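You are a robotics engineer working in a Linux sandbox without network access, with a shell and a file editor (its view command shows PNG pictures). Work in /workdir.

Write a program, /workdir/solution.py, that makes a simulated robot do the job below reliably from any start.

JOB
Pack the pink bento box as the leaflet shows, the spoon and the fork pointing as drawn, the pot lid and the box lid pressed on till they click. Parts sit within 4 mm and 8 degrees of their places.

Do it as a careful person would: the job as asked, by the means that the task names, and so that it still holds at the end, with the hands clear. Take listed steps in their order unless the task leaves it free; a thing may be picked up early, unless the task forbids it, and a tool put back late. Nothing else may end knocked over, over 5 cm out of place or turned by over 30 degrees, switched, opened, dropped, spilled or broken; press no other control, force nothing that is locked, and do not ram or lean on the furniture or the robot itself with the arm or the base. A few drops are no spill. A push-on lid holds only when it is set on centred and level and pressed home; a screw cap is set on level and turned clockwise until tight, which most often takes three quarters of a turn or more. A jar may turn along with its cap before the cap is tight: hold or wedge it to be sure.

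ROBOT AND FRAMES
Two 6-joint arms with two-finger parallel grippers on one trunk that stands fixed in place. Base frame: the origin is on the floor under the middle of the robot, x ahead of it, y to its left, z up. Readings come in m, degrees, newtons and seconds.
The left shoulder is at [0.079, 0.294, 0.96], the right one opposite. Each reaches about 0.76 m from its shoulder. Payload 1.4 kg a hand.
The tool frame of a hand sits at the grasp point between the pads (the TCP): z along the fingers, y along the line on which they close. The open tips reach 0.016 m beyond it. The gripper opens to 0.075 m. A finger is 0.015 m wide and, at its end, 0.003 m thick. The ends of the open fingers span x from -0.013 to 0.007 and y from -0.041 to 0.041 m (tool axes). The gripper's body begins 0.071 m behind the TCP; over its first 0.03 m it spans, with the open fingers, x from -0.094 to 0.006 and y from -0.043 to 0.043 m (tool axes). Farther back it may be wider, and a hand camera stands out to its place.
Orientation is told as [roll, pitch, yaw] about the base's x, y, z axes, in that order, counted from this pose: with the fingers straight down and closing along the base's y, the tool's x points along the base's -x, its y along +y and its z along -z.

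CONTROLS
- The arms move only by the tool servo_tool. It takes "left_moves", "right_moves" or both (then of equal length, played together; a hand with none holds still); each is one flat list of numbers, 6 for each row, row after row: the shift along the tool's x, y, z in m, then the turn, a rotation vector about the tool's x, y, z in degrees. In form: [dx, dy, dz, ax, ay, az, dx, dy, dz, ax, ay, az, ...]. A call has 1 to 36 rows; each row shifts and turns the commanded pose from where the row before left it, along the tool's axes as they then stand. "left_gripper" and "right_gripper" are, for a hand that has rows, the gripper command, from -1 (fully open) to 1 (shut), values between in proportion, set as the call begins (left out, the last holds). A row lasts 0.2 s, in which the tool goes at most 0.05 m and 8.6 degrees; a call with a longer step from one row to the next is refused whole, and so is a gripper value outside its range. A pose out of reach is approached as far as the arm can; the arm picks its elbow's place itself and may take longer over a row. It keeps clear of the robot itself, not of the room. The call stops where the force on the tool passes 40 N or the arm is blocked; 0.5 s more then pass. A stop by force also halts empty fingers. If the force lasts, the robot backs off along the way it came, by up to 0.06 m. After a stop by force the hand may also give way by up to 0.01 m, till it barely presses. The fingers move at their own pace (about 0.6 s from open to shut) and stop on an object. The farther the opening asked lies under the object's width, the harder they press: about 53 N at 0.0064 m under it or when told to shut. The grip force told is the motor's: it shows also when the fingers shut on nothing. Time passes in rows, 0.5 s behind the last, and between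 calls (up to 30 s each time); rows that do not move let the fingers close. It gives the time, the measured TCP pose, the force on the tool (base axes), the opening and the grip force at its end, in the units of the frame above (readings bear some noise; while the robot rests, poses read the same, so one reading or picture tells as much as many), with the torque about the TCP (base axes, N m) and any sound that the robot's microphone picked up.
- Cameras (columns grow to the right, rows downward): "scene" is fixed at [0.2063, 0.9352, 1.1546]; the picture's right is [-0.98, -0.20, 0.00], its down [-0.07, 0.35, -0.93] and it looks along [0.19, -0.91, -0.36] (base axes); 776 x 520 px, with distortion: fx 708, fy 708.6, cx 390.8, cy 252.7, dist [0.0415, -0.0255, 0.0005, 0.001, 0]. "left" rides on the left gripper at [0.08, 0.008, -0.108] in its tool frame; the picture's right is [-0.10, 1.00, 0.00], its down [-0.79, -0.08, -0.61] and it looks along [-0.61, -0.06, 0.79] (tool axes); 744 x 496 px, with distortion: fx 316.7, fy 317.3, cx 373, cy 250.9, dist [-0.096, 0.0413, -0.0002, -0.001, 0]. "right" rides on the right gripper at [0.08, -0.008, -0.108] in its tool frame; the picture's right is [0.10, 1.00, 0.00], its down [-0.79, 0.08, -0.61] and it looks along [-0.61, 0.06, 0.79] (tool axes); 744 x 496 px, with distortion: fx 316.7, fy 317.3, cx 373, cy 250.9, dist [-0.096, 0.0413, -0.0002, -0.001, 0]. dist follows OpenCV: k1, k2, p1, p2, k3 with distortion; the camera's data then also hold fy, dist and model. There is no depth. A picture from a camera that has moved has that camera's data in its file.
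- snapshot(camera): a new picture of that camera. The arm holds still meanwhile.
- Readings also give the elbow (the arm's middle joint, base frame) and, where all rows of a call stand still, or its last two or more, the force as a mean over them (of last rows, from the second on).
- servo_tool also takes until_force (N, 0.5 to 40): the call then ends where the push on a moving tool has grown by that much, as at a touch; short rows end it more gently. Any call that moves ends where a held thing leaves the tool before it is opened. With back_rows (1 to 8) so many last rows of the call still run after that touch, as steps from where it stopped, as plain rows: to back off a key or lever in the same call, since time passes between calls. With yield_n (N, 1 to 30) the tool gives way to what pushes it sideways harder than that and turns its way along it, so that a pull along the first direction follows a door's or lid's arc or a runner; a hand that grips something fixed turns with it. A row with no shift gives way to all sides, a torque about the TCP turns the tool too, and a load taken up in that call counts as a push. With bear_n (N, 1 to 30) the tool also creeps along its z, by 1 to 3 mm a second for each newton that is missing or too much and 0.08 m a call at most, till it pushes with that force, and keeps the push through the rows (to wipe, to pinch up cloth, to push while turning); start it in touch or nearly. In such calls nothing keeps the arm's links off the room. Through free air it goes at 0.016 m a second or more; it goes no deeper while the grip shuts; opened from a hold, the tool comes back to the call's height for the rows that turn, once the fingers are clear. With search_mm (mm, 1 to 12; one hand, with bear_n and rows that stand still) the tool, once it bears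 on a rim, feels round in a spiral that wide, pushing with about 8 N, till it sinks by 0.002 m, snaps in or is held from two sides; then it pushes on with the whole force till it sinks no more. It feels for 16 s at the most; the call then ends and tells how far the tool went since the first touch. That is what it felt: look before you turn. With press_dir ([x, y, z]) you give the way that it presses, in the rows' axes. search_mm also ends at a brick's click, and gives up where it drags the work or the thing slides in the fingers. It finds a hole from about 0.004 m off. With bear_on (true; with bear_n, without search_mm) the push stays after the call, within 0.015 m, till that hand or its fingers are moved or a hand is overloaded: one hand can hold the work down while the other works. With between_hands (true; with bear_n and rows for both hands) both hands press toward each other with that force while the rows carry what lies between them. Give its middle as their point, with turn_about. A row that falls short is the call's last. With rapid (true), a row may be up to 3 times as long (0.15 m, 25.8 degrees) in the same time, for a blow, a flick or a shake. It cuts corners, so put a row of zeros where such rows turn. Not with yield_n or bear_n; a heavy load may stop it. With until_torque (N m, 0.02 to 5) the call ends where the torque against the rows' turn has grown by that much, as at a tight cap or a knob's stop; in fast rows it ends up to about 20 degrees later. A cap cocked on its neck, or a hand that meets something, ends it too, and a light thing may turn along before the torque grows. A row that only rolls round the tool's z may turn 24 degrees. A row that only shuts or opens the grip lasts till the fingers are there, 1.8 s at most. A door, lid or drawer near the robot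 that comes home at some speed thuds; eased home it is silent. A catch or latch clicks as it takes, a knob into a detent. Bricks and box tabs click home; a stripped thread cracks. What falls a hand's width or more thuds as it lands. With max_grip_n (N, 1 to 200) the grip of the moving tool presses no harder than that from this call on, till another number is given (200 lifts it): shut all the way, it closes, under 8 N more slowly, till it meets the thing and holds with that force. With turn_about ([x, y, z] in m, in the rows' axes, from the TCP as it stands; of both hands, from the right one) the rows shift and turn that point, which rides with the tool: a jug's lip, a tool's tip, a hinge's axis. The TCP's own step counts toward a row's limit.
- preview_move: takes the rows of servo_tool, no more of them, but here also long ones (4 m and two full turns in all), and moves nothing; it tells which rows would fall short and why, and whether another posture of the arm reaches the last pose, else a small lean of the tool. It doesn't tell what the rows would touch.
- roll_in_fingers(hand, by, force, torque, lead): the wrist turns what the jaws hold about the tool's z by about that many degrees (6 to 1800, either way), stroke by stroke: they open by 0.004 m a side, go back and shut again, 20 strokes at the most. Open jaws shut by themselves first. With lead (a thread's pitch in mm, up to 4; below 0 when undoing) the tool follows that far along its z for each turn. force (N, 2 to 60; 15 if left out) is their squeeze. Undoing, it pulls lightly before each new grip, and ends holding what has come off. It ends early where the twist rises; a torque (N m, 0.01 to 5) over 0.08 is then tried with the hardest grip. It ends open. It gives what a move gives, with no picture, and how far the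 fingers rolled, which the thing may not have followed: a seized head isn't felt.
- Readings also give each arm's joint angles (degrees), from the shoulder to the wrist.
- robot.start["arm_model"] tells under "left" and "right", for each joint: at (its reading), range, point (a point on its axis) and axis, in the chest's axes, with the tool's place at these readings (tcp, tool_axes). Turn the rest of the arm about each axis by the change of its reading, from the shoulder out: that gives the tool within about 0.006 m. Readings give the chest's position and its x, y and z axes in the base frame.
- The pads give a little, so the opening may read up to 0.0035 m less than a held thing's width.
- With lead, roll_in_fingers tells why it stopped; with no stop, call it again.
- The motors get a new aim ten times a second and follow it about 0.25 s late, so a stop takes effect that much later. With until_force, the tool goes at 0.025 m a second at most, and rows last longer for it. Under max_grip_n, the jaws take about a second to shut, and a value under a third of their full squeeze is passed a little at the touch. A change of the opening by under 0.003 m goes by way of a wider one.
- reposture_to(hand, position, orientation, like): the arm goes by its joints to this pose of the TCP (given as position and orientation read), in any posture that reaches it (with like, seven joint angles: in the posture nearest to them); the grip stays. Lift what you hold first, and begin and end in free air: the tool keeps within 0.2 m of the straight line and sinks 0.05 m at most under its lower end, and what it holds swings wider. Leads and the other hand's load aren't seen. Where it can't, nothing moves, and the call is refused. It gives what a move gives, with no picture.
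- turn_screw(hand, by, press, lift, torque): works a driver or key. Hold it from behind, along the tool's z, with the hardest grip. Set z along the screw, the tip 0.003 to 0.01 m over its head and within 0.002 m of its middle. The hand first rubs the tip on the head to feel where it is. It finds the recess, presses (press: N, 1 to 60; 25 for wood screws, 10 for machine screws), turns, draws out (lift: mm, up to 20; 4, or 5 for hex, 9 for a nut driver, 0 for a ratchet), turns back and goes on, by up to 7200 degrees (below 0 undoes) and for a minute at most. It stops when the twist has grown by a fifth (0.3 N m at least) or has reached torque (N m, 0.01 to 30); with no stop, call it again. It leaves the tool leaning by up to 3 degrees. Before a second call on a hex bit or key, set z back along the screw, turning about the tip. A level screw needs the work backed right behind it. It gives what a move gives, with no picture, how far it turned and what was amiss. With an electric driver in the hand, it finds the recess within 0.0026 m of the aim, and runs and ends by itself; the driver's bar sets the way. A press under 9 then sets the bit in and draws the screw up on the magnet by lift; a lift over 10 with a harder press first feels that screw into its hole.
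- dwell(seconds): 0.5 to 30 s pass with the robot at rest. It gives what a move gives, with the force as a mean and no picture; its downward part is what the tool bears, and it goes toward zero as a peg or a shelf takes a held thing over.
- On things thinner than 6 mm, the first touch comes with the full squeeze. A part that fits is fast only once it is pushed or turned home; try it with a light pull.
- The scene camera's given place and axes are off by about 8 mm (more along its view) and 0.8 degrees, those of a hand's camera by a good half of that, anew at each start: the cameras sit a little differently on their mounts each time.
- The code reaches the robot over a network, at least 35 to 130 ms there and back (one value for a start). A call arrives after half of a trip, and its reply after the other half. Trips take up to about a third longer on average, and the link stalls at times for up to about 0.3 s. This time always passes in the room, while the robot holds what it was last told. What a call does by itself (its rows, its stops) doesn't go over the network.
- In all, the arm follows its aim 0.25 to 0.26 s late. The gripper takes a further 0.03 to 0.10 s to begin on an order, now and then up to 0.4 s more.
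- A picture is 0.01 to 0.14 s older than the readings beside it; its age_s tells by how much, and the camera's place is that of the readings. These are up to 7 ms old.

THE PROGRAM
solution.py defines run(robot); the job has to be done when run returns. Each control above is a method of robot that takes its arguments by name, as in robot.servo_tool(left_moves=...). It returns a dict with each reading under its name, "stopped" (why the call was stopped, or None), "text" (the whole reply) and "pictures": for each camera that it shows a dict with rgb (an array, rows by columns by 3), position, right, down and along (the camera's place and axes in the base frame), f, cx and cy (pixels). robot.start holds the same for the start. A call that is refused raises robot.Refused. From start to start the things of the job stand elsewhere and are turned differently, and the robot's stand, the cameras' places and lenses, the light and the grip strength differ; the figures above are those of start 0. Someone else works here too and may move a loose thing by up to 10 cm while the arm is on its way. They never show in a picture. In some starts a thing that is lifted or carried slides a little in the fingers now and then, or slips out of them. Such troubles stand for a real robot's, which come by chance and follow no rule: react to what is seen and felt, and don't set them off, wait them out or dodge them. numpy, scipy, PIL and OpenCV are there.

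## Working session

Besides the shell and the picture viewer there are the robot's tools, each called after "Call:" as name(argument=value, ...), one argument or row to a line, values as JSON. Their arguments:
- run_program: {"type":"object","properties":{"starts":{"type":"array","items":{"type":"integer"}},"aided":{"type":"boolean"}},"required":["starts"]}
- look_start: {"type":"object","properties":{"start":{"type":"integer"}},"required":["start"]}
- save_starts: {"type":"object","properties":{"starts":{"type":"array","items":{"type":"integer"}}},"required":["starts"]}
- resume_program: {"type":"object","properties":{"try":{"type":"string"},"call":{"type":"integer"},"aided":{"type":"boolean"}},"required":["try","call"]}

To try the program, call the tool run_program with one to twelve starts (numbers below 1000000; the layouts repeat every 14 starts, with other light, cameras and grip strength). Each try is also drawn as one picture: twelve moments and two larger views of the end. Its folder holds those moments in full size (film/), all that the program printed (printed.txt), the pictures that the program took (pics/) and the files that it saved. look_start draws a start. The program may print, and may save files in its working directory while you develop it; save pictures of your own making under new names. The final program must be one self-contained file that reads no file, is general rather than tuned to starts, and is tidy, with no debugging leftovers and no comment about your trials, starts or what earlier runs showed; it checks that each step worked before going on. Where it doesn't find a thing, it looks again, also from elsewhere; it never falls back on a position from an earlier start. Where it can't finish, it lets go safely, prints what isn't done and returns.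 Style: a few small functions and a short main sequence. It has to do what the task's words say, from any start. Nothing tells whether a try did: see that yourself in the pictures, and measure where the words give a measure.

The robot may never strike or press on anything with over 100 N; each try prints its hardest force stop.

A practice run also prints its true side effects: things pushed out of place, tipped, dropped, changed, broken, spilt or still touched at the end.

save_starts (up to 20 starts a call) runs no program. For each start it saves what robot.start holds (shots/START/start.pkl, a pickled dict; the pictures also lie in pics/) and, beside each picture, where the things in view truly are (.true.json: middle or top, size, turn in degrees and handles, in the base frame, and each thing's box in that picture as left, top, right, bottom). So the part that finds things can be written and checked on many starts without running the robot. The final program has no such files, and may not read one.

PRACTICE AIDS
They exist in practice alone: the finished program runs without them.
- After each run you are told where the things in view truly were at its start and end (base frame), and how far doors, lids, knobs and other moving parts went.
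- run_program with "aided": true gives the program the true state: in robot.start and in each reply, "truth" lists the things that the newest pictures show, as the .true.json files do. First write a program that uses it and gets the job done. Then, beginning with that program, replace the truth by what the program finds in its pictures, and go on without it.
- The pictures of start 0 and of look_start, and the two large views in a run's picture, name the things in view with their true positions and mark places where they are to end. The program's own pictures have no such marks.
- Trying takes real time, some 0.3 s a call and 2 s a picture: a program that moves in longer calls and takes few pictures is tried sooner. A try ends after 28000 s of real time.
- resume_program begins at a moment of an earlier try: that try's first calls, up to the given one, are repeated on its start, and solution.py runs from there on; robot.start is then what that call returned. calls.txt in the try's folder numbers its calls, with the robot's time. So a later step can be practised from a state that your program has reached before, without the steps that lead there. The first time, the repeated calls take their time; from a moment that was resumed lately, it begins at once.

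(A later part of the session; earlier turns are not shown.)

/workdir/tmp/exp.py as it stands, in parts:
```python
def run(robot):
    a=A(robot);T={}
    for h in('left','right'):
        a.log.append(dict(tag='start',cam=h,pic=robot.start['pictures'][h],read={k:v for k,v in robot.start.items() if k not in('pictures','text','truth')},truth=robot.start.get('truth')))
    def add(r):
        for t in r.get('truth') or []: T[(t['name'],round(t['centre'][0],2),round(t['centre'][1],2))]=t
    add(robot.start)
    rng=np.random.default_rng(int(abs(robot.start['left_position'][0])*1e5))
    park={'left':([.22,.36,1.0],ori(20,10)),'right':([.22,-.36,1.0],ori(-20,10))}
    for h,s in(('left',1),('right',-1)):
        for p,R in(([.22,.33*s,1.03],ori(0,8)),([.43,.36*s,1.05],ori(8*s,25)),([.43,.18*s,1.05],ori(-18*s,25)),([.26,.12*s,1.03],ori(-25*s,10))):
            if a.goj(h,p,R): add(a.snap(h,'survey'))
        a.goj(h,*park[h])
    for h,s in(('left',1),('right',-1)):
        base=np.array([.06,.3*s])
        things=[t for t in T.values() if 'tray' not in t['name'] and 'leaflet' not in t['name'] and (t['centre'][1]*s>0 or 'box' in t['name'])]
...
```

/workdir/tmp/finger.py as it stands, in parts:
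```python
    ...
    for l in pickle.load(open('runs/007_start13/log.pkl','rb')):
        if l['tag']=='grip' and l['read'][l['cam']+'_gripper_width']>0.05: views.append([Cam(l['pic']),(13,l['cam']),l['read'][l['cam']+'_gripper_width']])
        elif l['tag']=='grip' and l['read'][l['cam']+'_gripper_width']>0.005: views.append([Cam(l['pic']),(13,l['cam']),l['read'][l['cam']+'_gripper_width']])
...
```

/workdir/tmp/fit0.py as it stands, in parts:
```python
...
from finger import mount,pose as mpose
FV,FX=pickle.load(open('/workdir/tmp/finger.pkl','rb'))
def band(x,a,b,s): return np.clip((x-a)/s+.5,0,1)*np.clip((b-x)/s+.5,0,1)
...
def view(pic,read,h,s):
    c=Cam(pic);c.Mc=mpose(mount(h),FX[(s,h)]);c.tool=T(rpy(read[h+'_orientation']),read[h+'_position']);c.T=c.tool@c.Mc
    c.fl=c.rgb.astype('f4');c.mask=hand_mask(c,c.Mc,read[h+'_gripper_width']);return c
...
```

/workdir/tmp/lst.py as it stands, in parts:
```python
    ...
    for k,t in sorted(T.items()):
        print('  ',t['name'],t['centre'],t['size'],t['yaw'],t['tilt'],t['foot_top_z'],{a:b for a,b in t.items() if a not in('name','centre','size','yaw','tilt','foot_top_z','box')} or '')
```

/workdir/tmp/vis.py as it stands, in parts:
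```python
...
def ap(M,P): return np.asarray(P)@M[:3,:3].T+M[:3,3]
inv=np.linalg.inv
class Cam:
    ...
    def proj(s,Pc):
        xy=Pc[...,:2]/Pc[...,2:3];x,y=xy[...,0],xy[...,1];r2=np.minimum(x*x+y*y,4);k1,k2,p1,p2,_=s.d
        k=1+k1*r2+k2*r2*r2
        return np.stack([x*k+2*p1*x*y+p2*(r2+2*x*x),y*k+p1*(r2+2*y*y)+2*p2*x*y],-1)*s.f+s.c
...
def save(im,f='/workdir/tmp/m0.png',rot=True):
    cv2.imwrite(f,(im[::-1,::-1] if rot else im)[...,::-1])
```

View /workdir/tmp/m0.png

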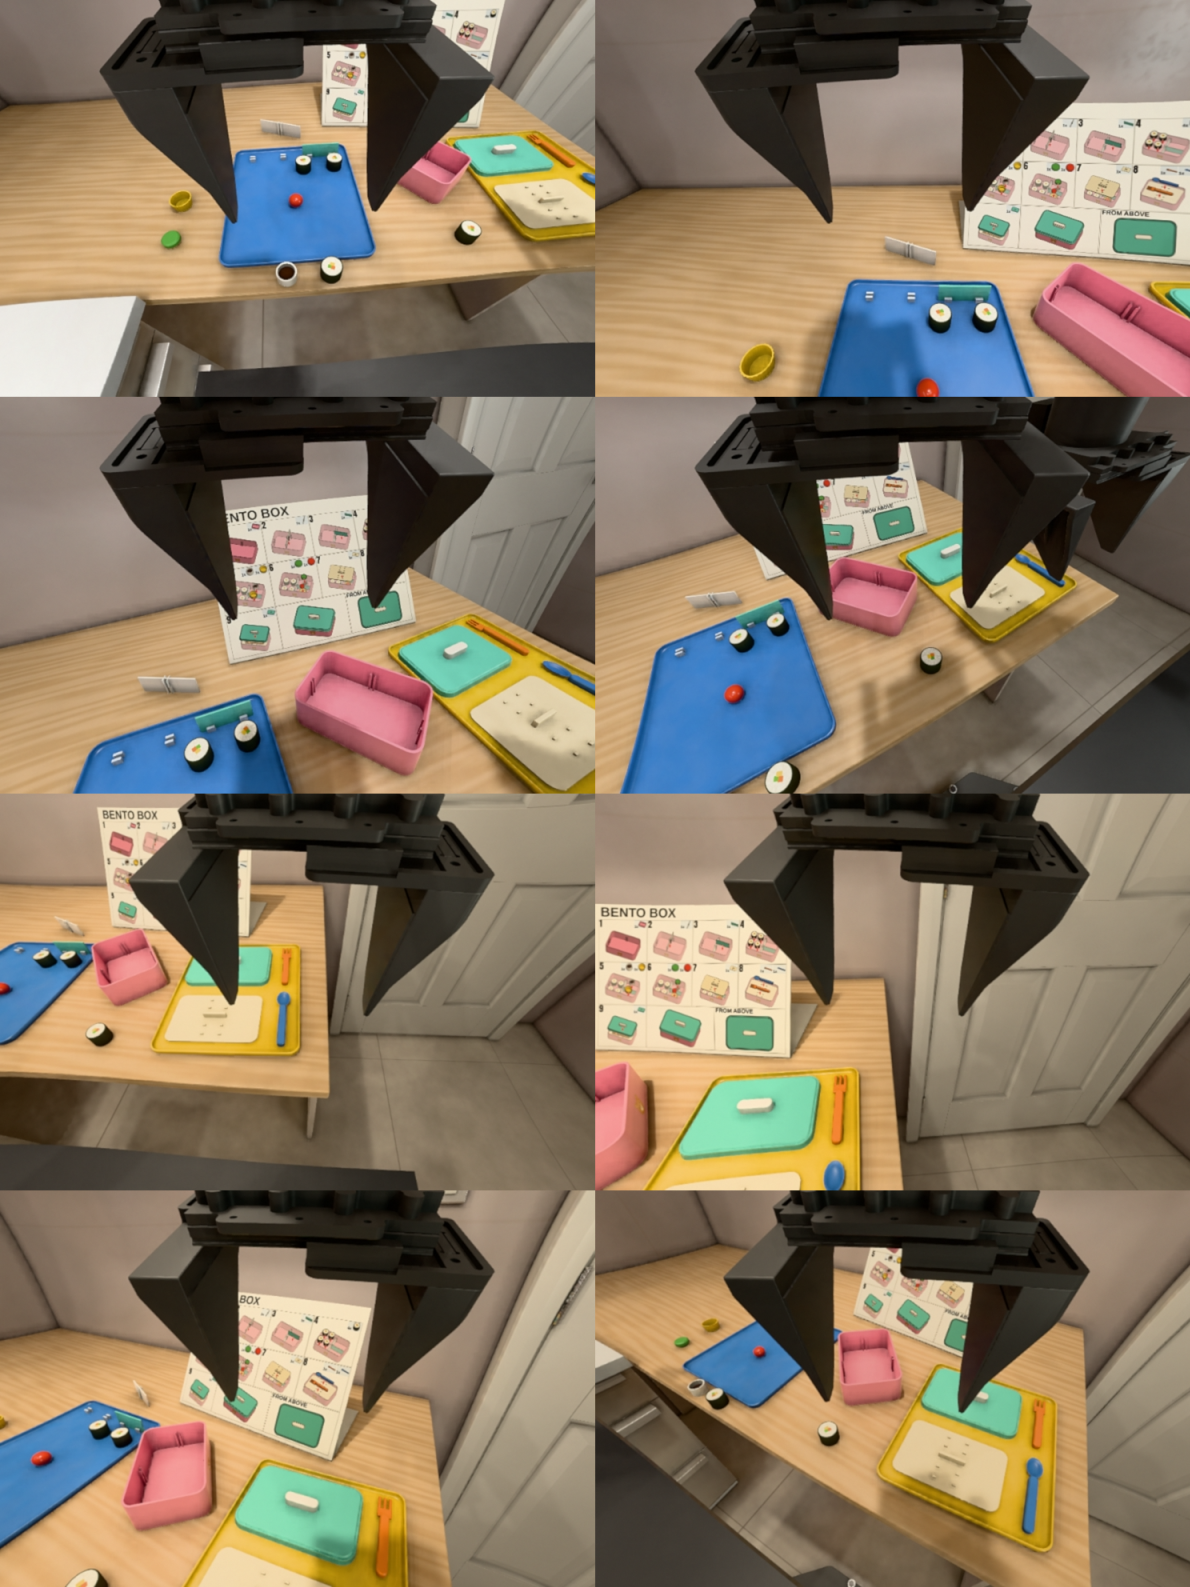

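```bash
cd /workdir; cat > tmp/t.py <<'E'
import sys;sys.path.insert(0,'tmp')
from vis import *
ims=[]
for nm in ['rice roll','white sauce pot','green pot lid','yellow fluted cup','cherry tomato']:
    row=[]
    for s in (14,15,16,17,18,19):
        L=[l for l in pickle.load(open(f'runs/010_start{s}/log.pkl','rb')) if l['tag']==nm]
        if not L: row.append(np.zeros((280,280,3),'u1'));continue
        l=L[0];c=Cam(l['pic']);ts=[t for t in l['truth'] if t['name']==nm]
        us=[c.proj(ap(inv(c.T),t['centre'])) for t in ts];u=min(us,key=lambda u:np.hypot(*(u-[372,200])))
        row.append(cv2.resize(cv2.getRectSubPix(c.rgb,(140,140),tuple(map(float,u.round()+.5))),None,fx=2,fy=2,interpolation=cv2.INTER_CUBIC)[::-1,::-1])
    ims.append(np.hstack(row))
save(np.vstack(ims),rot=False)
E
python3 tmp/t.py
```

```text
(no output)
```

View /workdir/tmp/m0.png

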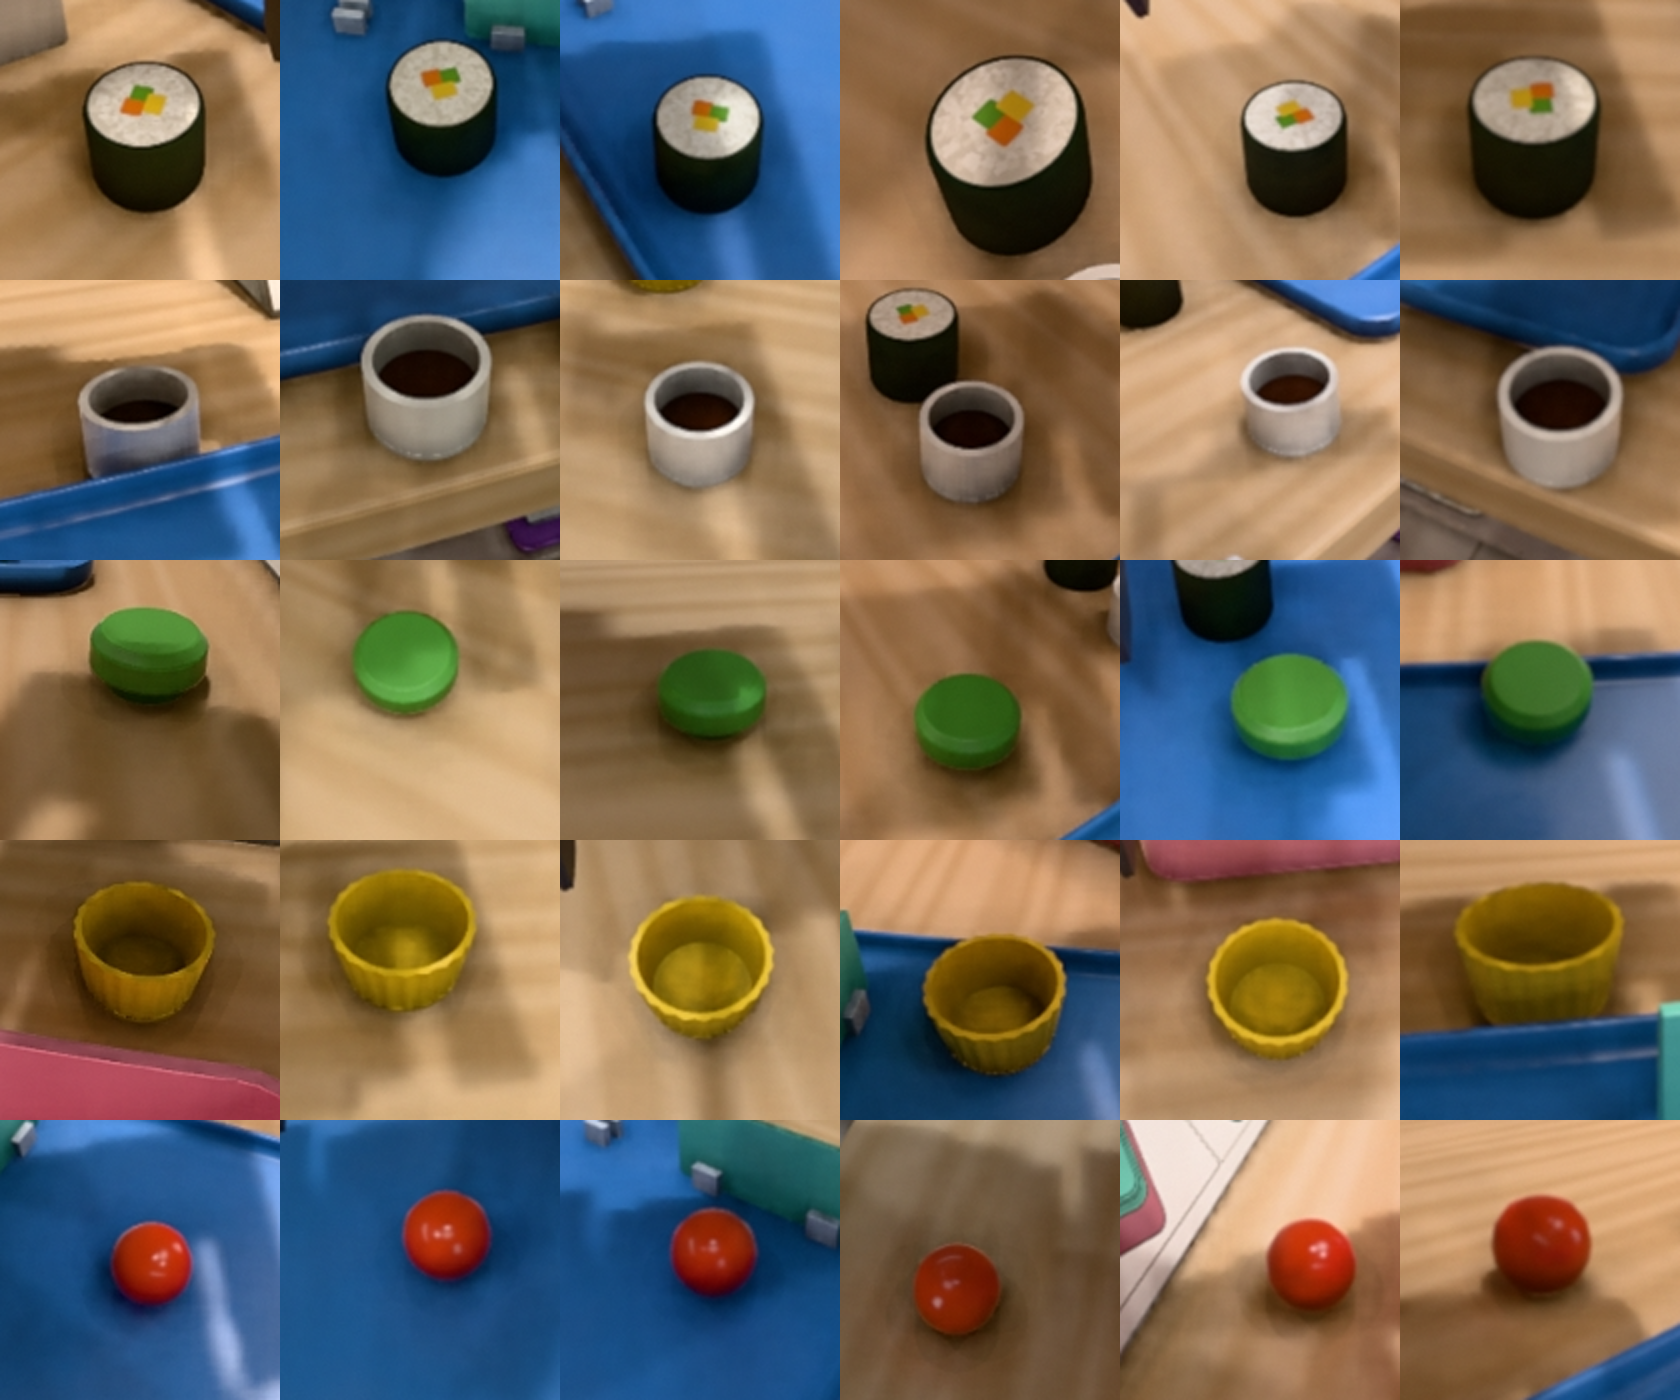

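```bash
cd /workdir; cat > tmp/t.py <<'E'
import sys;sys.path.insert(0,'tmp')
from vis import *
ims=[]
for nm in ['long white divider','short teal divider','blue baby spoon','orange baby fork']:
    row=[]
    for s in (14,15,16,17,19):
        L=[l for l in pickle.load(open(f'runs/010_start{s}/log.pkl','rb')) if l['tag']==nm]
        if not L: row.append(np.zeros((360,360,3),'u1'));continue
        l=L[0];c=Cam(l['pic']);ts=[t for t in l['truth'] if t['name']==nm]
        us=[c.proj(ap(inv(c.T),t['centre'])) for t in ts];u=min(us,key=lambda u:np.hypot(*(u-[372,200])))
        row.append(cv2.resize(cv2.getRectSubPix(c.rgb,(240,240),tuple(map(float,u.round()+.5))),None,fx=1.5,fy=1.5,interpolation=cv2.INTER_CUBIC)[::-1,::-1])
    ims.append(np.hstack(row))
save(np.vstack(ims),rot=False)
E
python3 tmp/t.py
```

```text
(no output)
```

View /workdir/tmp/m0.png

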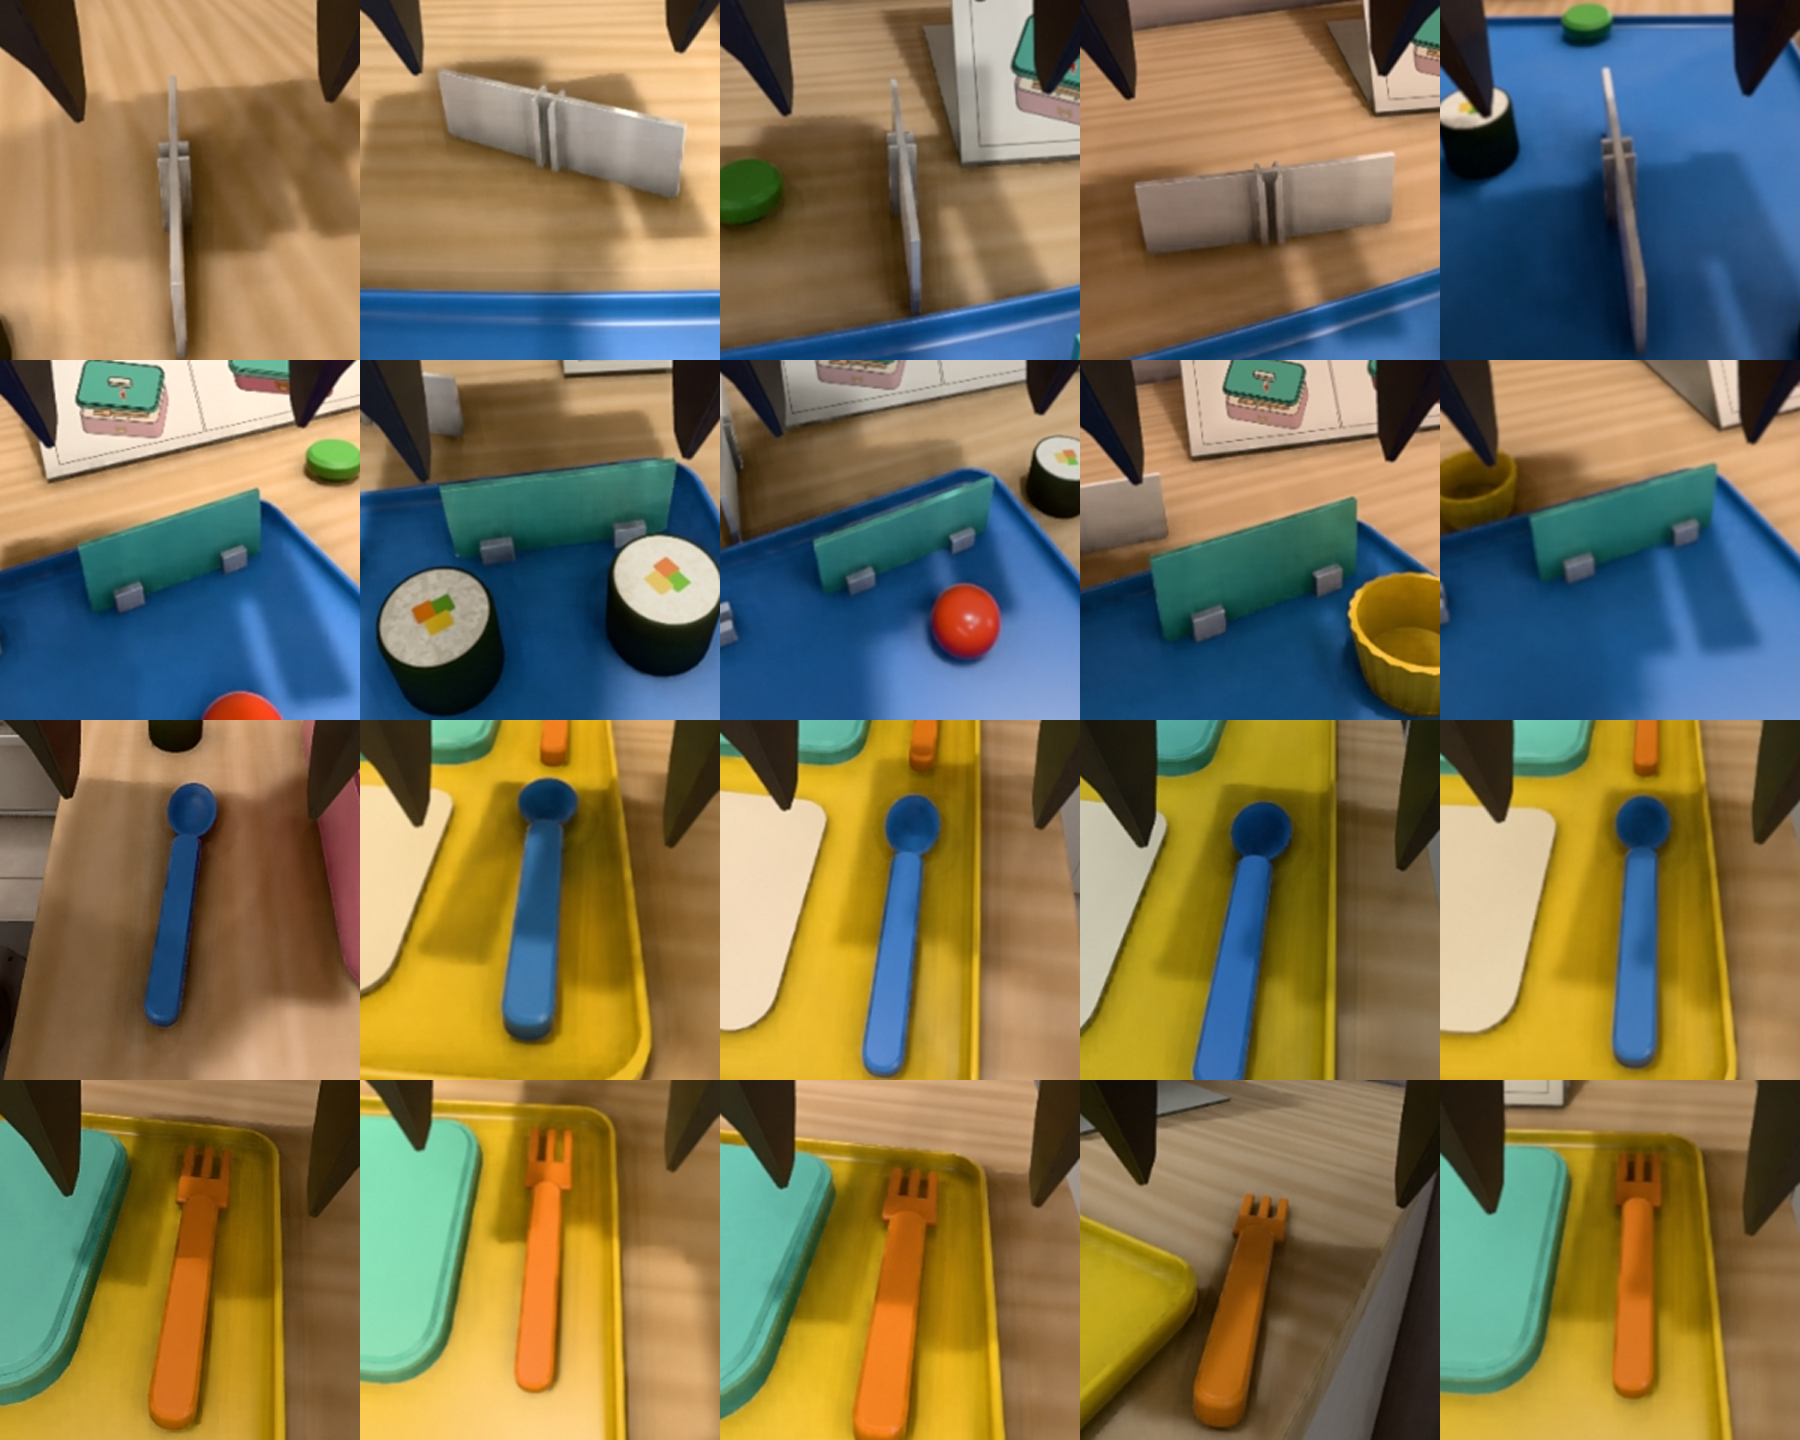

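```bash
cd /workdir; cat > tmp/t.py <<'E'
import sys;sys.path.insert(0,'tmp')
from vis import *
import json
np.set_printoptions(suppress=True,linewidth=170,precision=3)
st=pickle.load(open('shots/0/start.pkl','rb'))
m=st['arm_model']['left']
for k in m: print(k,np.array(m[k]).tolist())
for s in range(14):
    T={}
    for c in ['scene','left','right']:
        for t in json.load(open(f'shots/{s}/pics/000_{c}.true.json'))['things']: T[t['name']]=t
    print(s,*[f"{n.split()[-1][:4] if 'divider' not in n else n[:5]}({T[n]['centre'][0]:.3f},{T[n]['centre'][1]:.3f},{T[n]['yaw']:.0f})" for n in('pink bento box','short teal divider','long white divider','teal bento lid','blue baby spoon','orange baby fork','bento box leaflet') if n in T])
E
python3 tmp/t.py
```

```text
at [18.0, 15.95, 0.0, 87.71, 76.35, 90.36, 17.87]
range [[-148.0, 173.0], [-88.0, 118.0], [0.0, 0.0], [2.0, 175.0], [-88.0, 88.0], [2.0, 178.0], [-118.0, 118.0]]
point [[0.06, 0.3, -0.0409], [0.079, 0.2938, 0.0], [0.079, 0.2938, 0.0], [0.148, 0.2714, 0.2538], [0.3879, 0.1934, 0.2543], [0.4255, 0.1812, 0.1802], [0.388, 0.1937, 0.145]]
axis [[0.0, 0.0, -1.0], [0.3091, 0.951, 0.0], [0.0, 0.0, 0.0], [0.3091, 0.951, 0.0], [0.3091, 0.951, 0.0], [0.951, -0.3091, -0.0002], [-0.0017, -0.006, 1.0]]
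slides [False, False, False, False, False, False, False]
tcp [0.3442, 0.1945, 0.0139]
tool_axes [[-1.0, 0.0023, -0.0017], [0.0023, 1.0, 0.006], [0.0017, 0.006, -1.0]]
0 box(0.475,-0.067,86) short(0.586,0.117,-90) long (0.444,0.418,-107) lid(0.544,-0.317,-90) spoo(0.343,-0.100,-99) fork(0.544,-0.443,-180)
1 box(0.521,0.071,38) short(0.586,0.267,-90) long (0.690,0.357,66) lid(0.550,-0.153,-87) spoo(0.409,-0.286,-177) fork(0.555,-0.279,-177)
2 box(0.394,-0.086,58) short(0.586,0.117,-90) long (0.683,0.183,-6) lid(0.544,-0.317,-90) spoo(0.398,-0.443,-180) fork(0.544,-0.443,-180)
3 box(0.501,-0.090,147) short(0.586,0.117,-90) long (0.669,0.192,-99) lid(0.544,-0.317,-90) spoo(0.398,-0.443,-180) fork(0.634,-0.481,-159)
4 box(0.507,0.064,86) short(0.586,0.267,-90) long (0.698,0.408,-83) lid(0.544,-0.167,-90) spoo(0.398,-0.293,-180) fork(0.582,-0.347,-10)
5 box(0.577,-0.098,85) short(0.636,0.117,-90) long (0.473,0.227,98) lid(0.594,-0.317,-90) spoo(0.448,-0.443,-180) fork(0.594,-0.443,-180)
6 box(0.529,-0.064,-157) short(0.586,0.117,-90) long (0.520,0.375,-155) lid(0.544,-0.317,-90) spoo(0.345,-0.486,2) fork(0.534,-0.497,179)
7 box(0.563,-0.043,75) short(0.586,0.167,-90) long (0.432,0.059,56) lid(0.544,-0.267,-90) spoo(0.344,-0.457,-176) fork(0.544,-0.393,-180)
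8 box(0.372,-0.049,90) short(0.536,0.167,-90) long (0.634,0.257,-147) lid(0.494,-0.267,-90) spoo(0.348,-0.393,-180) fork(0.246,-0.396,-81)
9 box(0.537,-0.069,16) short(0.586,0.117,-90) long (0.453,0.201,53) lid(0.553,-0.295,-93) spoo(0.401,-0.415,178) fork(0.547,-0.421,178)
10 box(0.487,0.012,-93) short(0.586,0.217,-90) long (0.465,0.261,-48) lid(0.546,-0.208,-87) spoo(0.407,-0.342,-177) fork(0.553,-0.334,-177)
11 box(0.427,-0.011,-91) short(0.536,0.167,-90) long (0.610,0.256,-132) lid(0.510,-0.247,-90) spoo(0.364,-0.373,-180) fork(0.510,-0.373,-180)
12 box(0.472,-0.020,-177) short(0.571,0.161,-91) long (0.679,0.216,158) lid(0.555,-0.244,-90) spoo(0.408,-0.369,180) fork(0.554,-0.370,180)
13 box(0.422,0.026,-83) short(0.536,0.217,-90) long (0.601,0.452,152) lid(0.487,-0.190,-88) spoo(0.336,-0.387,1) fork(0.492,-0.316,-178)
```

```bash
mkdir -p /workdir/tmp/src; cd /workdir; cat > tmp/src/a_geom.py <<'E'
"""Packs the bento box as the leaflet shows.

Poses are 4x4 matrices and lengths are metres. A thing's frame lies in the middle of its
underside. Things are found by fitting their outlines to pictures of the hand cameras.
"""
from collections import namedtuple
from itertools import product

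import cv2
import numpy as np
from numpy.linalg import inv, norm
from scipy.spatial.transform import Rotation

MM = 0.001
TABLE = 0.745
UP = np.array([0.0, 0.0, 1.0])
DOWNWARD = np.diag([-1.0, 1.0, -1.0, 1.0])


# ---------------------------------------------------------------- geometry

def frame(x=0.0, y=0.0, z=0.0, roll=0.0, pitch=0.0, yaw=0.0):
    pose = np.eye(4)
    pose[:3, :3] = Rotation.from_euler('xyz', [roll, pitch, yaw], degrees=True).as_matrix()
    pose[:3, 3] = x, y, z
    return pose


def motion(step):
    """The pose for a shift and a rotation vector."""
    pose = np.eye(4)
    pose[:3, :3] = cv2.Rodrigues(np.array(step[3:], float))[0]
    pose[:3, 3] = step[:3]
    return pose


def step_of(pose):
    return np.r_[pose[:3, 3], Rotation.from_matrix(pose[:3, :3]).as_rotvec()]


def apply(pose, points):
    return np.asarray(points) @ pose[:3, :3].T + pose[:3, 3]


def unit(vectors):
    return vectors / (norm(vectors, axis=-1, keepdims=True) + 1e-12)


def wrap(degrees, period=360):
    return (degrees + period / 2) % period - period / 2


def yaw_of(pose):
    return np.degrees(np.arctan2(pose[1, 0] - pose[0, 1], pose[0, 0] + pose[1, 1]))


def slant(pose):
    return np.degrees(np.arccos(np.clip(pose[2, 2], -1, 1)))


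def levelled(pose):
    return frame(*pose[:3, 3], yaw=yaw_of(pose))


def pointing(x, y, z, yaw, tilt=0.0, lean=0.0):
    """A tool pose: the fingers point down, tilted ahead and leaning to the left."""
    return frame(x, y, z, yaw=yaw) @ frame(roll=lean) @ frame(pitch=-tilt) @ DOWNWARD


def ring(length, width, radius, z, x=0.0, y=0.0):
    """A level rounded rectangle, anticlockwise; given in mm."""
    angle = np.radians(np.arange(4)[:, None] * 90 + np.linspace(0, 90, 10 if radius else 1))
    corner = np.array([[1, 1], [-1, 1], [-1, -1], [1, -1]]) * [length / 2 - radius, width / 2 - radius]
    xy = corner[:, None] + radius * np.stack([np.cos(angle), np.sin(angle)], -1) + [x, y]
    return np.c_[xy.reshape(-1, 2), np.full(angle.size, z)] * MM


def disc(diameter, z):
    return ring(diameter, diameter, diameter / 2, z)
E
cat > tmp/src/c_vision.py <<'E'


# ---------------------------------------------------------------- vision

Fit = namedtuple('Fit', 'pose score seen covariance')


def tint(rgb, colour):
    """How well each pixel has the named colour, from 0 to 1."""
    hsv = cv2.cvtColor(np.clip(rgb / 255, 0, 1).astype('f4'), cv2.COLOR_RGB2HSV)
    values = (hsv[..., 0] + 60) % 360 - 60, hsv[..., 1], hsv[..., 2]
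    result = 1
    for value, (low, high), soft in zip(values, COLOURS[colour], (4, 0.08, 0.06)):
        result = result * np.clip(np.minimum(value - low, high - value) / soft + 0.5, 0, 1)
    return result


class View:
    """A picture of a hand camera, with the camera's pose and the pixels that are hidden."""

    def __init__(self, picture, pose):
        self.rgb = picture['rgb'].astype('f4')
        self.focal = np.array([picture['f'], picture['fy']])
        self.centre = np.array([picture['cx'], picture['cy']])
        self.dist = np.array(picture['dist'], float)
        self.pose = pose
        self.free = np.zeros(self.rgb.shape[:2], 'u1')
        self.free[4:-4, 4:-4] = 1

    def project(self, points):
        local = apply(inv(self.pose), points)
        xy = local[..., :2] / np.maximum(local[..., 2:], 1e-3)
        x, y = xy[..., 0], xy[..., 1]
        k1, k2, p1, p2, _ = self.dist
        r2 = np.minimum(x * x + y * y, 4)
        shear = 2 * np.clip(x * y, -2, 2)
        bent = xy * (1 + k1 * r2 + k2 * r2 * r2)[..., None] + np.stack(
            [p1 * shear + p2 * (r2 + 2 * np.minimum(x * x, 4)), p2 * shear + p1 * (r2 + 2 * np.minimum(y * y, 4))], -1)
        return np.clip(bent * self.focal + self.centre, -5000, 5000)

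    def read(self, layer, pixels):
        column, row = np.moveaxis(np.rint(pixels).astype(int), -1, 0)
        return layer[np.clip(row, 0, layer.shape[0] - 1), np.clip(column, 0, layer.shape[1] - 1)]

    def hide(self, corners):
        """Leaves out what lies behind this convex body."""
        hull = cv2.convexHull(self.project(outline(corners, self.pose[:3, 3])[0]).astype('i4'))
        cv2.fillConvexPoly(self.free, hull, 0)
        cv2.polylines(self.free, [hull], True, 0, 7)


def trace(corners, eye):
    """Points along a closed line, evenly spaced as seen from the eye, and its direction there."""
    edges = np.roll(corners, -1, 0) - corners
    sight = unit(corners - eye)
    length = norm(np.roll(sight, -1, 0) - sight, axis=1) + 1e-9
    end = np.cumsum(length)
    count = int(np.clip(end[-1] / 0.008, 32, 300))
    at = (np.arange(count) + 0.5) * end[-1] / count
    i = np.searchsorted(end, at)
    return corners[i] + edges[i] * (1 - (end[i] - at) / length[i])[:, None], unit(edges[i])


def outline(corners, eye):
    """The silhouette of a convex body, anticlockwise as seen from the eye."""
    ahead = unit(unit(corners - eye).mean(0))
    side = unit(np.cross(ahead, [0.31, 0.17, 0.93]))
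    local = (corners - eye) @ np.c_[side, np.cross(side, ahead), ahead]
    flat = local[:, :2] / np.maximum(local[:, 2:], 1e-3)
    return trace(corners[cv2.convexHull(flat.astype('f4'), returnPoints=False).ravel()], eye)


def edge_marks(view, pose, edge, reach):
    """Scans across one edge of a model. Gives its points, their normals, and the marks on each scan."""
    eye = (inv(pose) @ view.pose)[:3, 3]
    points, along = (outline if edge.kind == 'outline' else trace)(edge.corners, eye)
    if edge.kind == 'rim':
        facing = (np.cross(along, UP) * unit(eye - points)).sum(1) > 0.12
        points, along = points[facing], along[facing]
    pixels = view.project(apply(pose, points))
    tangent = unit(view.project(apply(pose, points + 1e-4 * along)) - pixels)
    shown = view.read(view.free, pixels) > 0
    points, pixels, tangent = points[shown], pixels[shown], tangent[shown]
    normal = tangent[:, ::-1] * [-1, 1]
    offset = np.arange(-reach - 2.5, reach + 2.6, 0.5)
    if not len(points):
        return points, normal, *np.zeros((2, 0, len(offset) - 10)), shown
    scan = pixels[:, None] + normal[:, None] * offset[:, None]
    rgb = sum(cv2.remap(view.rgb, (scan + k * tangent[:, None]).astype('f4'), None, cv2.INTER_CUBIC,
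                        borderMode=cv2.BORDER_REPLICATE) for k in (-1, 0, 1)) / 3
    member = tint(rgb, edge.colour)
    inside, outside = member[:, 1:-9], member[:, 9:-1]
    change = (rgb[:, 2:] - rgb[:, :-2])[:, 3:-3] / (rgb.max(2, keepdims=True)[:, 4:-4] + 60)
    if edge.kind == 'outline':
        steep, plausible = norm(change, axis=2), inside * (1 - 0.9 * outside)
    elif edge.kind == 'rim':
        steep, plausible = np.maximum(-change.sum(2), 0) / 1.7, 0.7 * inside * outside
    else:
        steep, plausible = norm(change, axis=2), 0.7 * outside
    before, peak, after = steep[:, :-2], steep[:, 1:-1], steep[:, 2:]
    weight = plausible * (peak >= before) * (peak > after) * peak ** 2 / (peak ** 2 + 0.025 ** 2)
    place = offset[5:-5] + 0.25 * np.clip((before - after) / np.minimum(before - 2 * peak + after, -1e-9), -1, 1)
    return points, normal, place + (pixels * normal).sum(1)[:, None], weight * view.read(view.free, scan[:, 5:-5]), shown


def fit(view, edges, guess, spread, reach=12):
    """Refines a pose till the model's edges lie on the picture's.

    spread tells how far the guess may be off along and about the thing's own axes.
    """
    prior = np.diag(1 / np.asarray(spread, float) ** 2)
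    pose = guess
    for span in [s for s in (24, 12, 6, 3, 2) if s <= reach]:
        points, normal, place, weight, shown = map(np.concatenate, zip(*(edge_marks(view, pose, e, span) for e in edges)))
        if len(points) < 8:
            return Fit(guess, 0.0, 0.0, inv(prior))
        for blur in span * np.array([0.6, 0.45, 0.35, 0.3]):
            across = [(view.project(apply(pose, points + 1e-5 * d)) * normal).sum(1) for d in np.eye(4, 3, -1)]
            slope = (np.array(across[1:]) - across[0]).T / 1e-5
            jacobian = np.c_[slope, np.cross(points, slope)]
            miss = place - across[0][:, None]
            match = weight * np.exp(-0.5 * (miss / blur) ** 2)
            share = match / (match.sum(1, keepdims=True) + 0.1) / (0.8 + 0.5 * blur) ** 2
            information = jacobian.T @ (jacobian * share.sum(1, keepdims=True)) + prior
            pull = jacobian.T @ (share * miss).sum(1) - prior @ step_of(inv(guess) @ pose)
            pose = pose @ motion(np.linalg.solve(information, pull))
    score = np.minimum((weight * np.exp(-0.5 * miss ** 2)).max(1) / 0.6, 1).mean()
    return Fit(pose, score, shown.mean(), inv(information))
E
cat > tmp/src/b_shapes.py <<'E'


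# ---------------------------------------------------------------- the things

ANY = (-999, 999)
COLOURS = {  # ranges of hue (degrees), saturation and value
    'pink': ((-40, 9), (0.22, 9), (0.15, 9)),
    'teal': ((135, 195), (0.22, 9), (0.12, 9)),
    'blue': ((198, 230), (0.4, 9), (0.12, 9)),
    'green': ((80, 135), (0.3, 9), (0.1, 9)),
    'yellow': ((39, 64), (0.55, 9), (0.15, 9)),
    'orange': ((17, 37), (0.68, 9), (0.2, 9)),
    'red': ((-10, 19), (0.68, 9), (0.15, 9)),
    'cream': (ANY, (-9, 0.4), (0.2, 9)),
    'white': (ANY, (-9, 0.3), (0.22, 9)),
    'black': (ANY, ANY, (-9, 0.2)),
}
Edge = namedtuple('Edge', 'kind colour corners')


def body(colour, *rings):
    return Edge('outline', colour, np.vstack(rings))


def prism(colour, length, width, radius, low, high, x=0.0):
    return body(colour, ring(length, width, radius, low, x), ring(length, width, radius, high, x))
E
cat > tmp/dev.py <<'E'
import sys,pickle,glob,time
sys.path.insert(0,'/workdir/tmp')
for f in sorted(glob.glob('/workdir/tmp/src/[a-c]_*.py')): exec(compile(open(f).read(),f,'exec'))
np.set_printoptions(suppress=True,linewidth=180,precision=2)
from finger import mount as _mount,pose as _mpose
FV,FX=pickle.load(open('/workdir/tmp/finger.pkl','rb'))
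def tool_of(read,h): return frame(*read[h+'_position'],*read[h+'_orientation'])@DOWNWARD
FING=[np.array([FV[1],FV[2],FV[3],FV[4],FV[5],[.007,0,-.011]]),np.array([FV[1],FV[5],[.007,0,-.011],[.007,.024,-.05],[.008,.024,-.07],[-.09,0,-.05],[-.09,.02,-.05],[.008,0,-.07]])]
def mkview(l,s,tool=None):
    h=l['cam'];tool=tool_of(l['read'],h) if tool is None else tool
    v=View(l['pic'],tool@_mpose(_mount(h),FX[(s,h)]));w=l['read'][h+'_gripper_width'];v.tool=tool
    for sd in(1,-1):
        for F in FING: v.hide(apply(tool,(F+[0,w/2,0])*[1,sd,1]))
    v.hide(apply(tool,np.array(list(product((-.09,.009),(-.045,.045),(-.058,-.1))))))
    return v
def overlay(v,pose,edges,scale=2,im=None,col=(0,255,0)):
    if im is None: im=cv2.resize(np.clip(v.rgb,0,255).astype('u1'),None,fx=scale,fy=scale,interpolation=cv2.INTER_CUBIC)
    for e in edges:
        P=edge_marks(v,pose,e,2)[0]
        for u in (v.project(apply(pose,P))+.5)*scale-.5: cv2.circle(im,(int(u[0]*8),int(u[1]*8)),6,col,-1,cv2.LINE_AA,3)
    return im
def crop(v,pose,edges,size=300,label=''):
    u=v.project(apply(pose,np.vstack([e.corners for e in edges]))).clip([0,0],[744,496]);c=(u.min(0)+u.max(0))/2;w=max((u.max(0)-u.min(0)).max()*1.15+16,50);sc=size/w
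    im=cv2.warpAffine(np.clip(v.rgb,0,255).astype('u1'),np.array([[sc,0,size/2-c[0]*sc],[0,sc,size/2-c[1]*sc]]),(size,size),flags=cv2.INTER_CUBIC)
    for e in edges:
        P=edge_marks(v,pose,e,2)[0]
        for u in (v.project(apply(pose,P))-c)*sc+size/2: cv2.circle(im,(int(u[0]*8),int(u[1]*8)),6,(0,255,0) if e.colour not in('green','teal') else (255,0,255),-1,cv2.LINE_AA,3)
    im=np.ascontiguousarray(im[::-1,::-1]);cv2.putText(im,label,(3,14),0,.45,(0,0,0),3);cv2.putText(im,label,(3,14),0,.45,(255,255,255),1);return im
def sheet(ims,cols,f='/workdir/tmp/m0.png'):
    ims=list(ims)+[np.zeros_like(ims[0])]*(-len(ims)%cols)
    cv2.imwrite(f,np.vstack([np.hstack(ims[i:i+cols]) for i in range(0,len(ims),cols)])[...,::-1])
def tpose(t): return frame(*t['centre'][:2],t['foot_top_z'][0],yaw=t['yaw'])
def e6(M): return step_of(M)*np.r_[[1e3]*3,[57.3]*3]
E
cat > tmp/models.py <<'E'
from dev import *
def m_box(r=18,t=3,rb=0): return [body('pink',ring(176-2*rb,116-2*rb,r-rb,0),ring(176,116,r,rb),ring(176,116,r,58)),Edge('rim','pink',ring(176,116,r,58)),Edge('inner','pink',ring(176-2*t,116-2*t,r-t,58))]
def m_deck(r=14,t=3,L=168,W=108): return [prism('cream',L,W,r,0,t)]
def m_lid(r=22,h=10,H=13,c=3,hl=46,hw=14): return [body('teal',ring(185,125,r,0),ring(185,125,r,h),ring(185-2*c,125-2*c,r-c,H)),prism('white',hl,hw,hw/2,H,26.5)]
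def m_blue(r=16,h=13,b=2): return [body('blue',ring(260-2*b,300-2*b,r-b,0),ring(260,300,r,b),ring(260,300,r,h))]
def m_yellow(r=16,h=11,b=2): return [body('yellow',ring(260-2*b,300-2*b,r-b,0),ring(260,300,r,b),ring(260,300,r,h))]
BIG={'pink bento box':m_box,'cream cutlery deck':m_deck,'teal bento lid':m_lid,'blue tray':m_blue,'yellow tray':m_yellow}
E
cat > tmp/t.py <<'E'
from models import *
ims=[];t0=time.time()
for s in (15,17):
    L=pickle.load(open(f'/workdir/runs/010_start{s}/log.pkl','rb'))
    for i,l in enumerate(L):
        if l['tag'] not in BIG and i not in (2,4,8):continue
        v=mkview(l,s)
        for t in l['truth']:
            if t['name'] in BIG and (l['tag']=='survey' or l['tag']==t['name']):
                E=BIG[t['name']]();f=fit(v,E,tpose(t),[.03]*3+[.08]*3,24)
                if f.seen>.5: ims.append(crop(v,f.pose,E,260,f'{s}.{i} {f.score:.2f} {f.seen:.2f}'))
print(time.time()-t0,len(ims));sheet(ims[:35],7)
E
cd tmp; python3 t.py
```

```text
2.4789745807647705 38
```

View /workdir/tmp/m0.png

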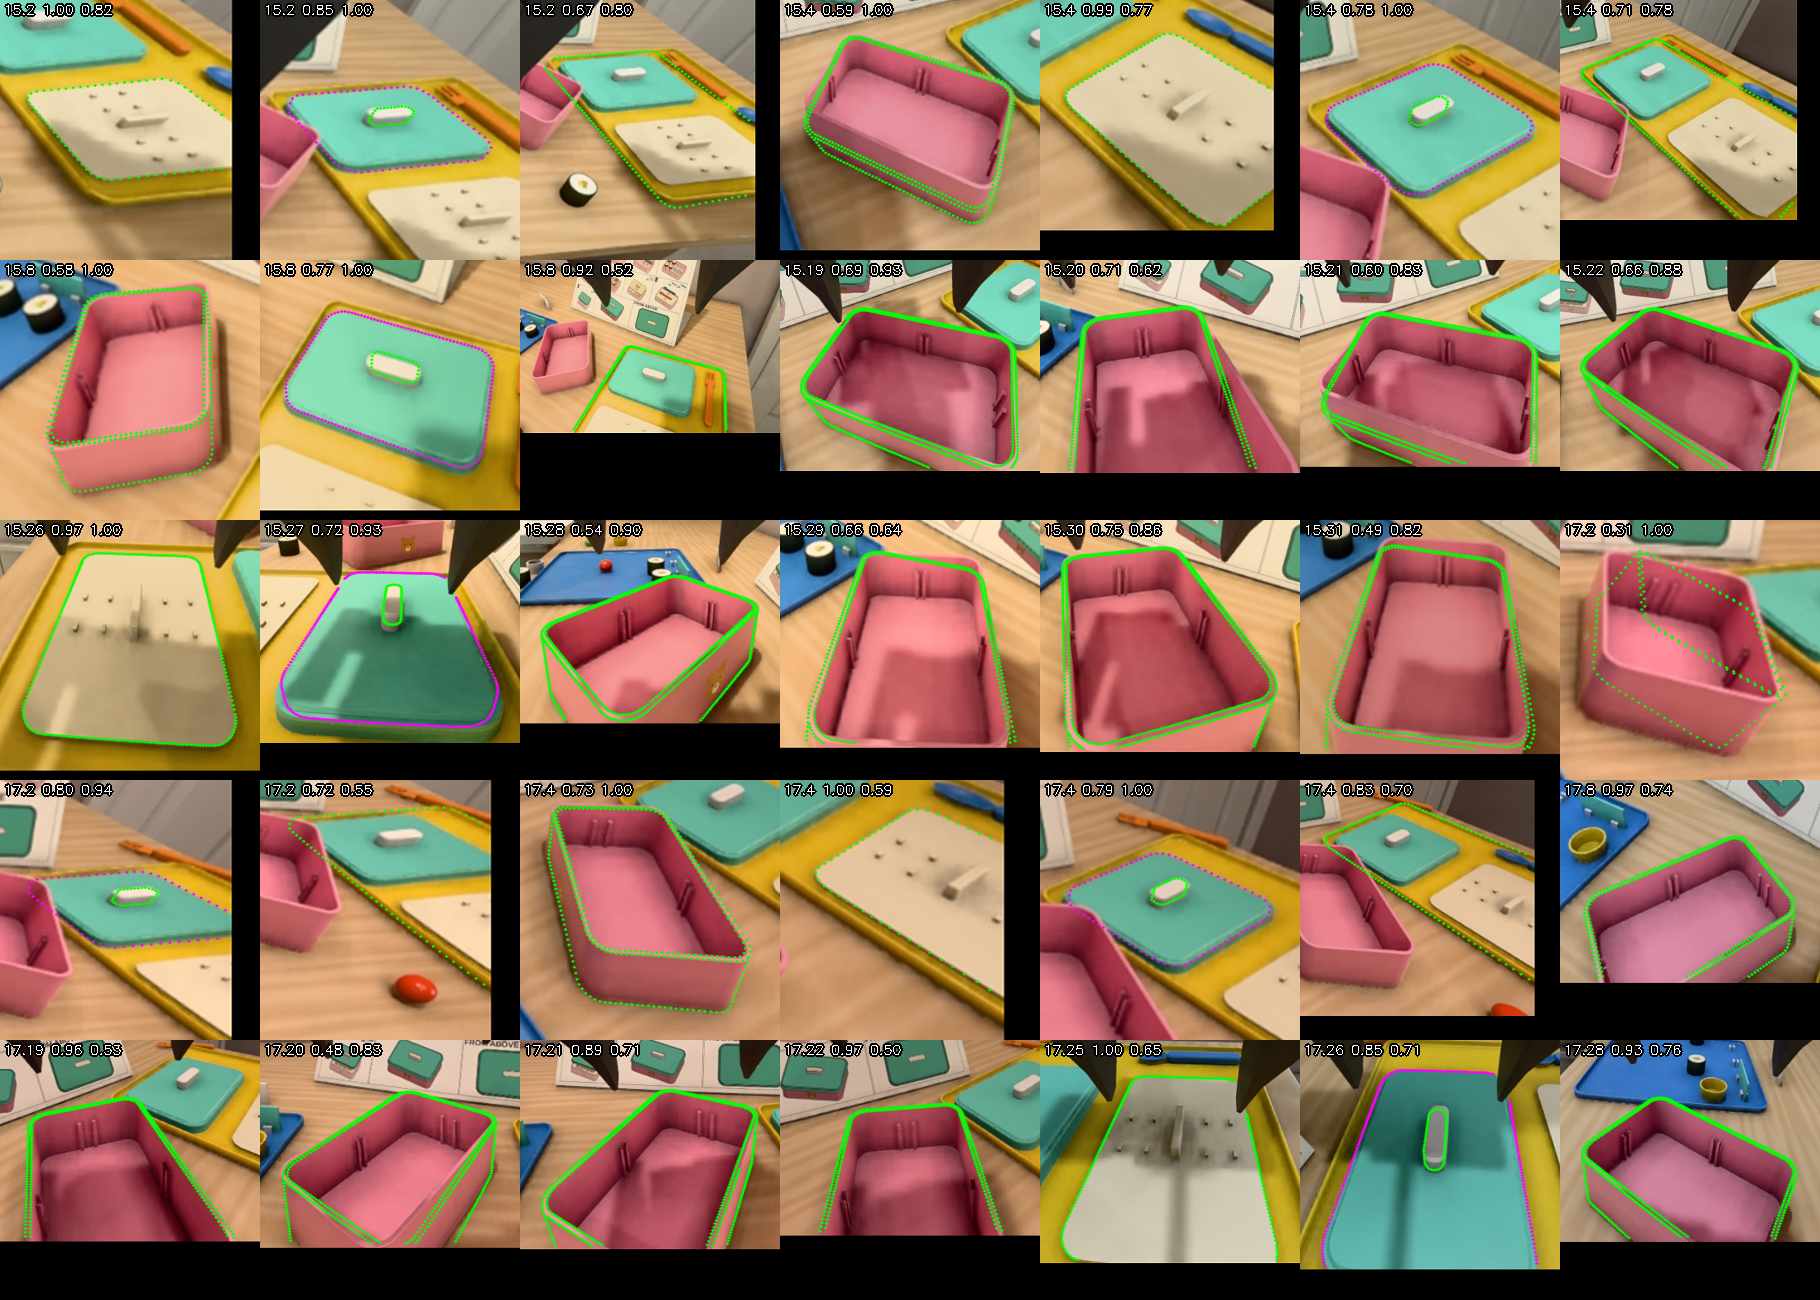

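```bash
cd /workdir/tmp; cat > t.py <<'E'
from models import *
def hsv(c): return cv2.cvtColor(np.array(c,'f4').reshape(1,-1,3)/255,cv2.COLOR_RGB2HSV)[0]
for s in range(14,20):
    L=pickle.load(open(f'/workdir/runs/010_start{s}/log.pkl','rb'))
    for h in('left','right'):
        W=[];out=[]
        for l in L:
            if l['cam']!=h: continue
            v=mkview(l,s)
            g=np.array([(x,y,TABLE) for x in np.arange(.33,.7,.004) for y in np.arange(-.35,.55,.004)]);u=v.project(g);u=u[v.read(v.free,u)>0]
            c=v.read(v.rgb,u)
            if len(c)<10: continue
            H=hsv(c);ok=(H[:,0]>16)&(H[:,0]<42)&(H[:,1]>.25)&(H[:,1]<.65)&(H[:,2]>.3)
            if ok.sum()>300: out.append(np.median(H[ok],0))
        out=np.array(out);print(s,h,np.median(out,0),out.std(0),out[0])
E
python3 t.py
```

```text
14 left [31.03  0.43  0.89] [0.31 0.01 0.04] [31.03  0.44  0.85]
14 right [30.35  0.45  0.75] [1.45 0.05 0.03] [30.35  0.45  0.74]
15 left [33.    0.42  0.82] [0.32 0.01 0.06] [32.97  0.41  0.84]
15 right [32.26  0.48  0.91] [0.39 0.01 0.04] [32.31  0.48  0.84]
16 left [32.57  0.38  0.77] [0.19 0.01 0.05] [32.57  0.39  0.69]
16 right [30.29  0.41  0.87] [1.15 0.03 0.08] [30.    0.41  0.83]
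17 left [28.25  0.47  0.74] [0.21 0.01 0.05] [28.28  0.48  0.72]
17 right [34.13  0.33  0.68] [0.43 0.01 0.02] [33.1   0.34  0.7 ]
18 left [28.99  0.37  0.89] [0.76 0.01 0.05] [28.99  0.37  0.94]
18 right [28.    0.38  0.93] [0.35 0.02 0.04] [27.9   0.39  0.93]
19 left [29.67  0.45  0.83] [0.45 0.01 0.05] [29.66  0.46  0.74]
19 right [31.32  0.42  0.86] [1.98 0.03 0.04] [31.55  0.41  0.86]
```

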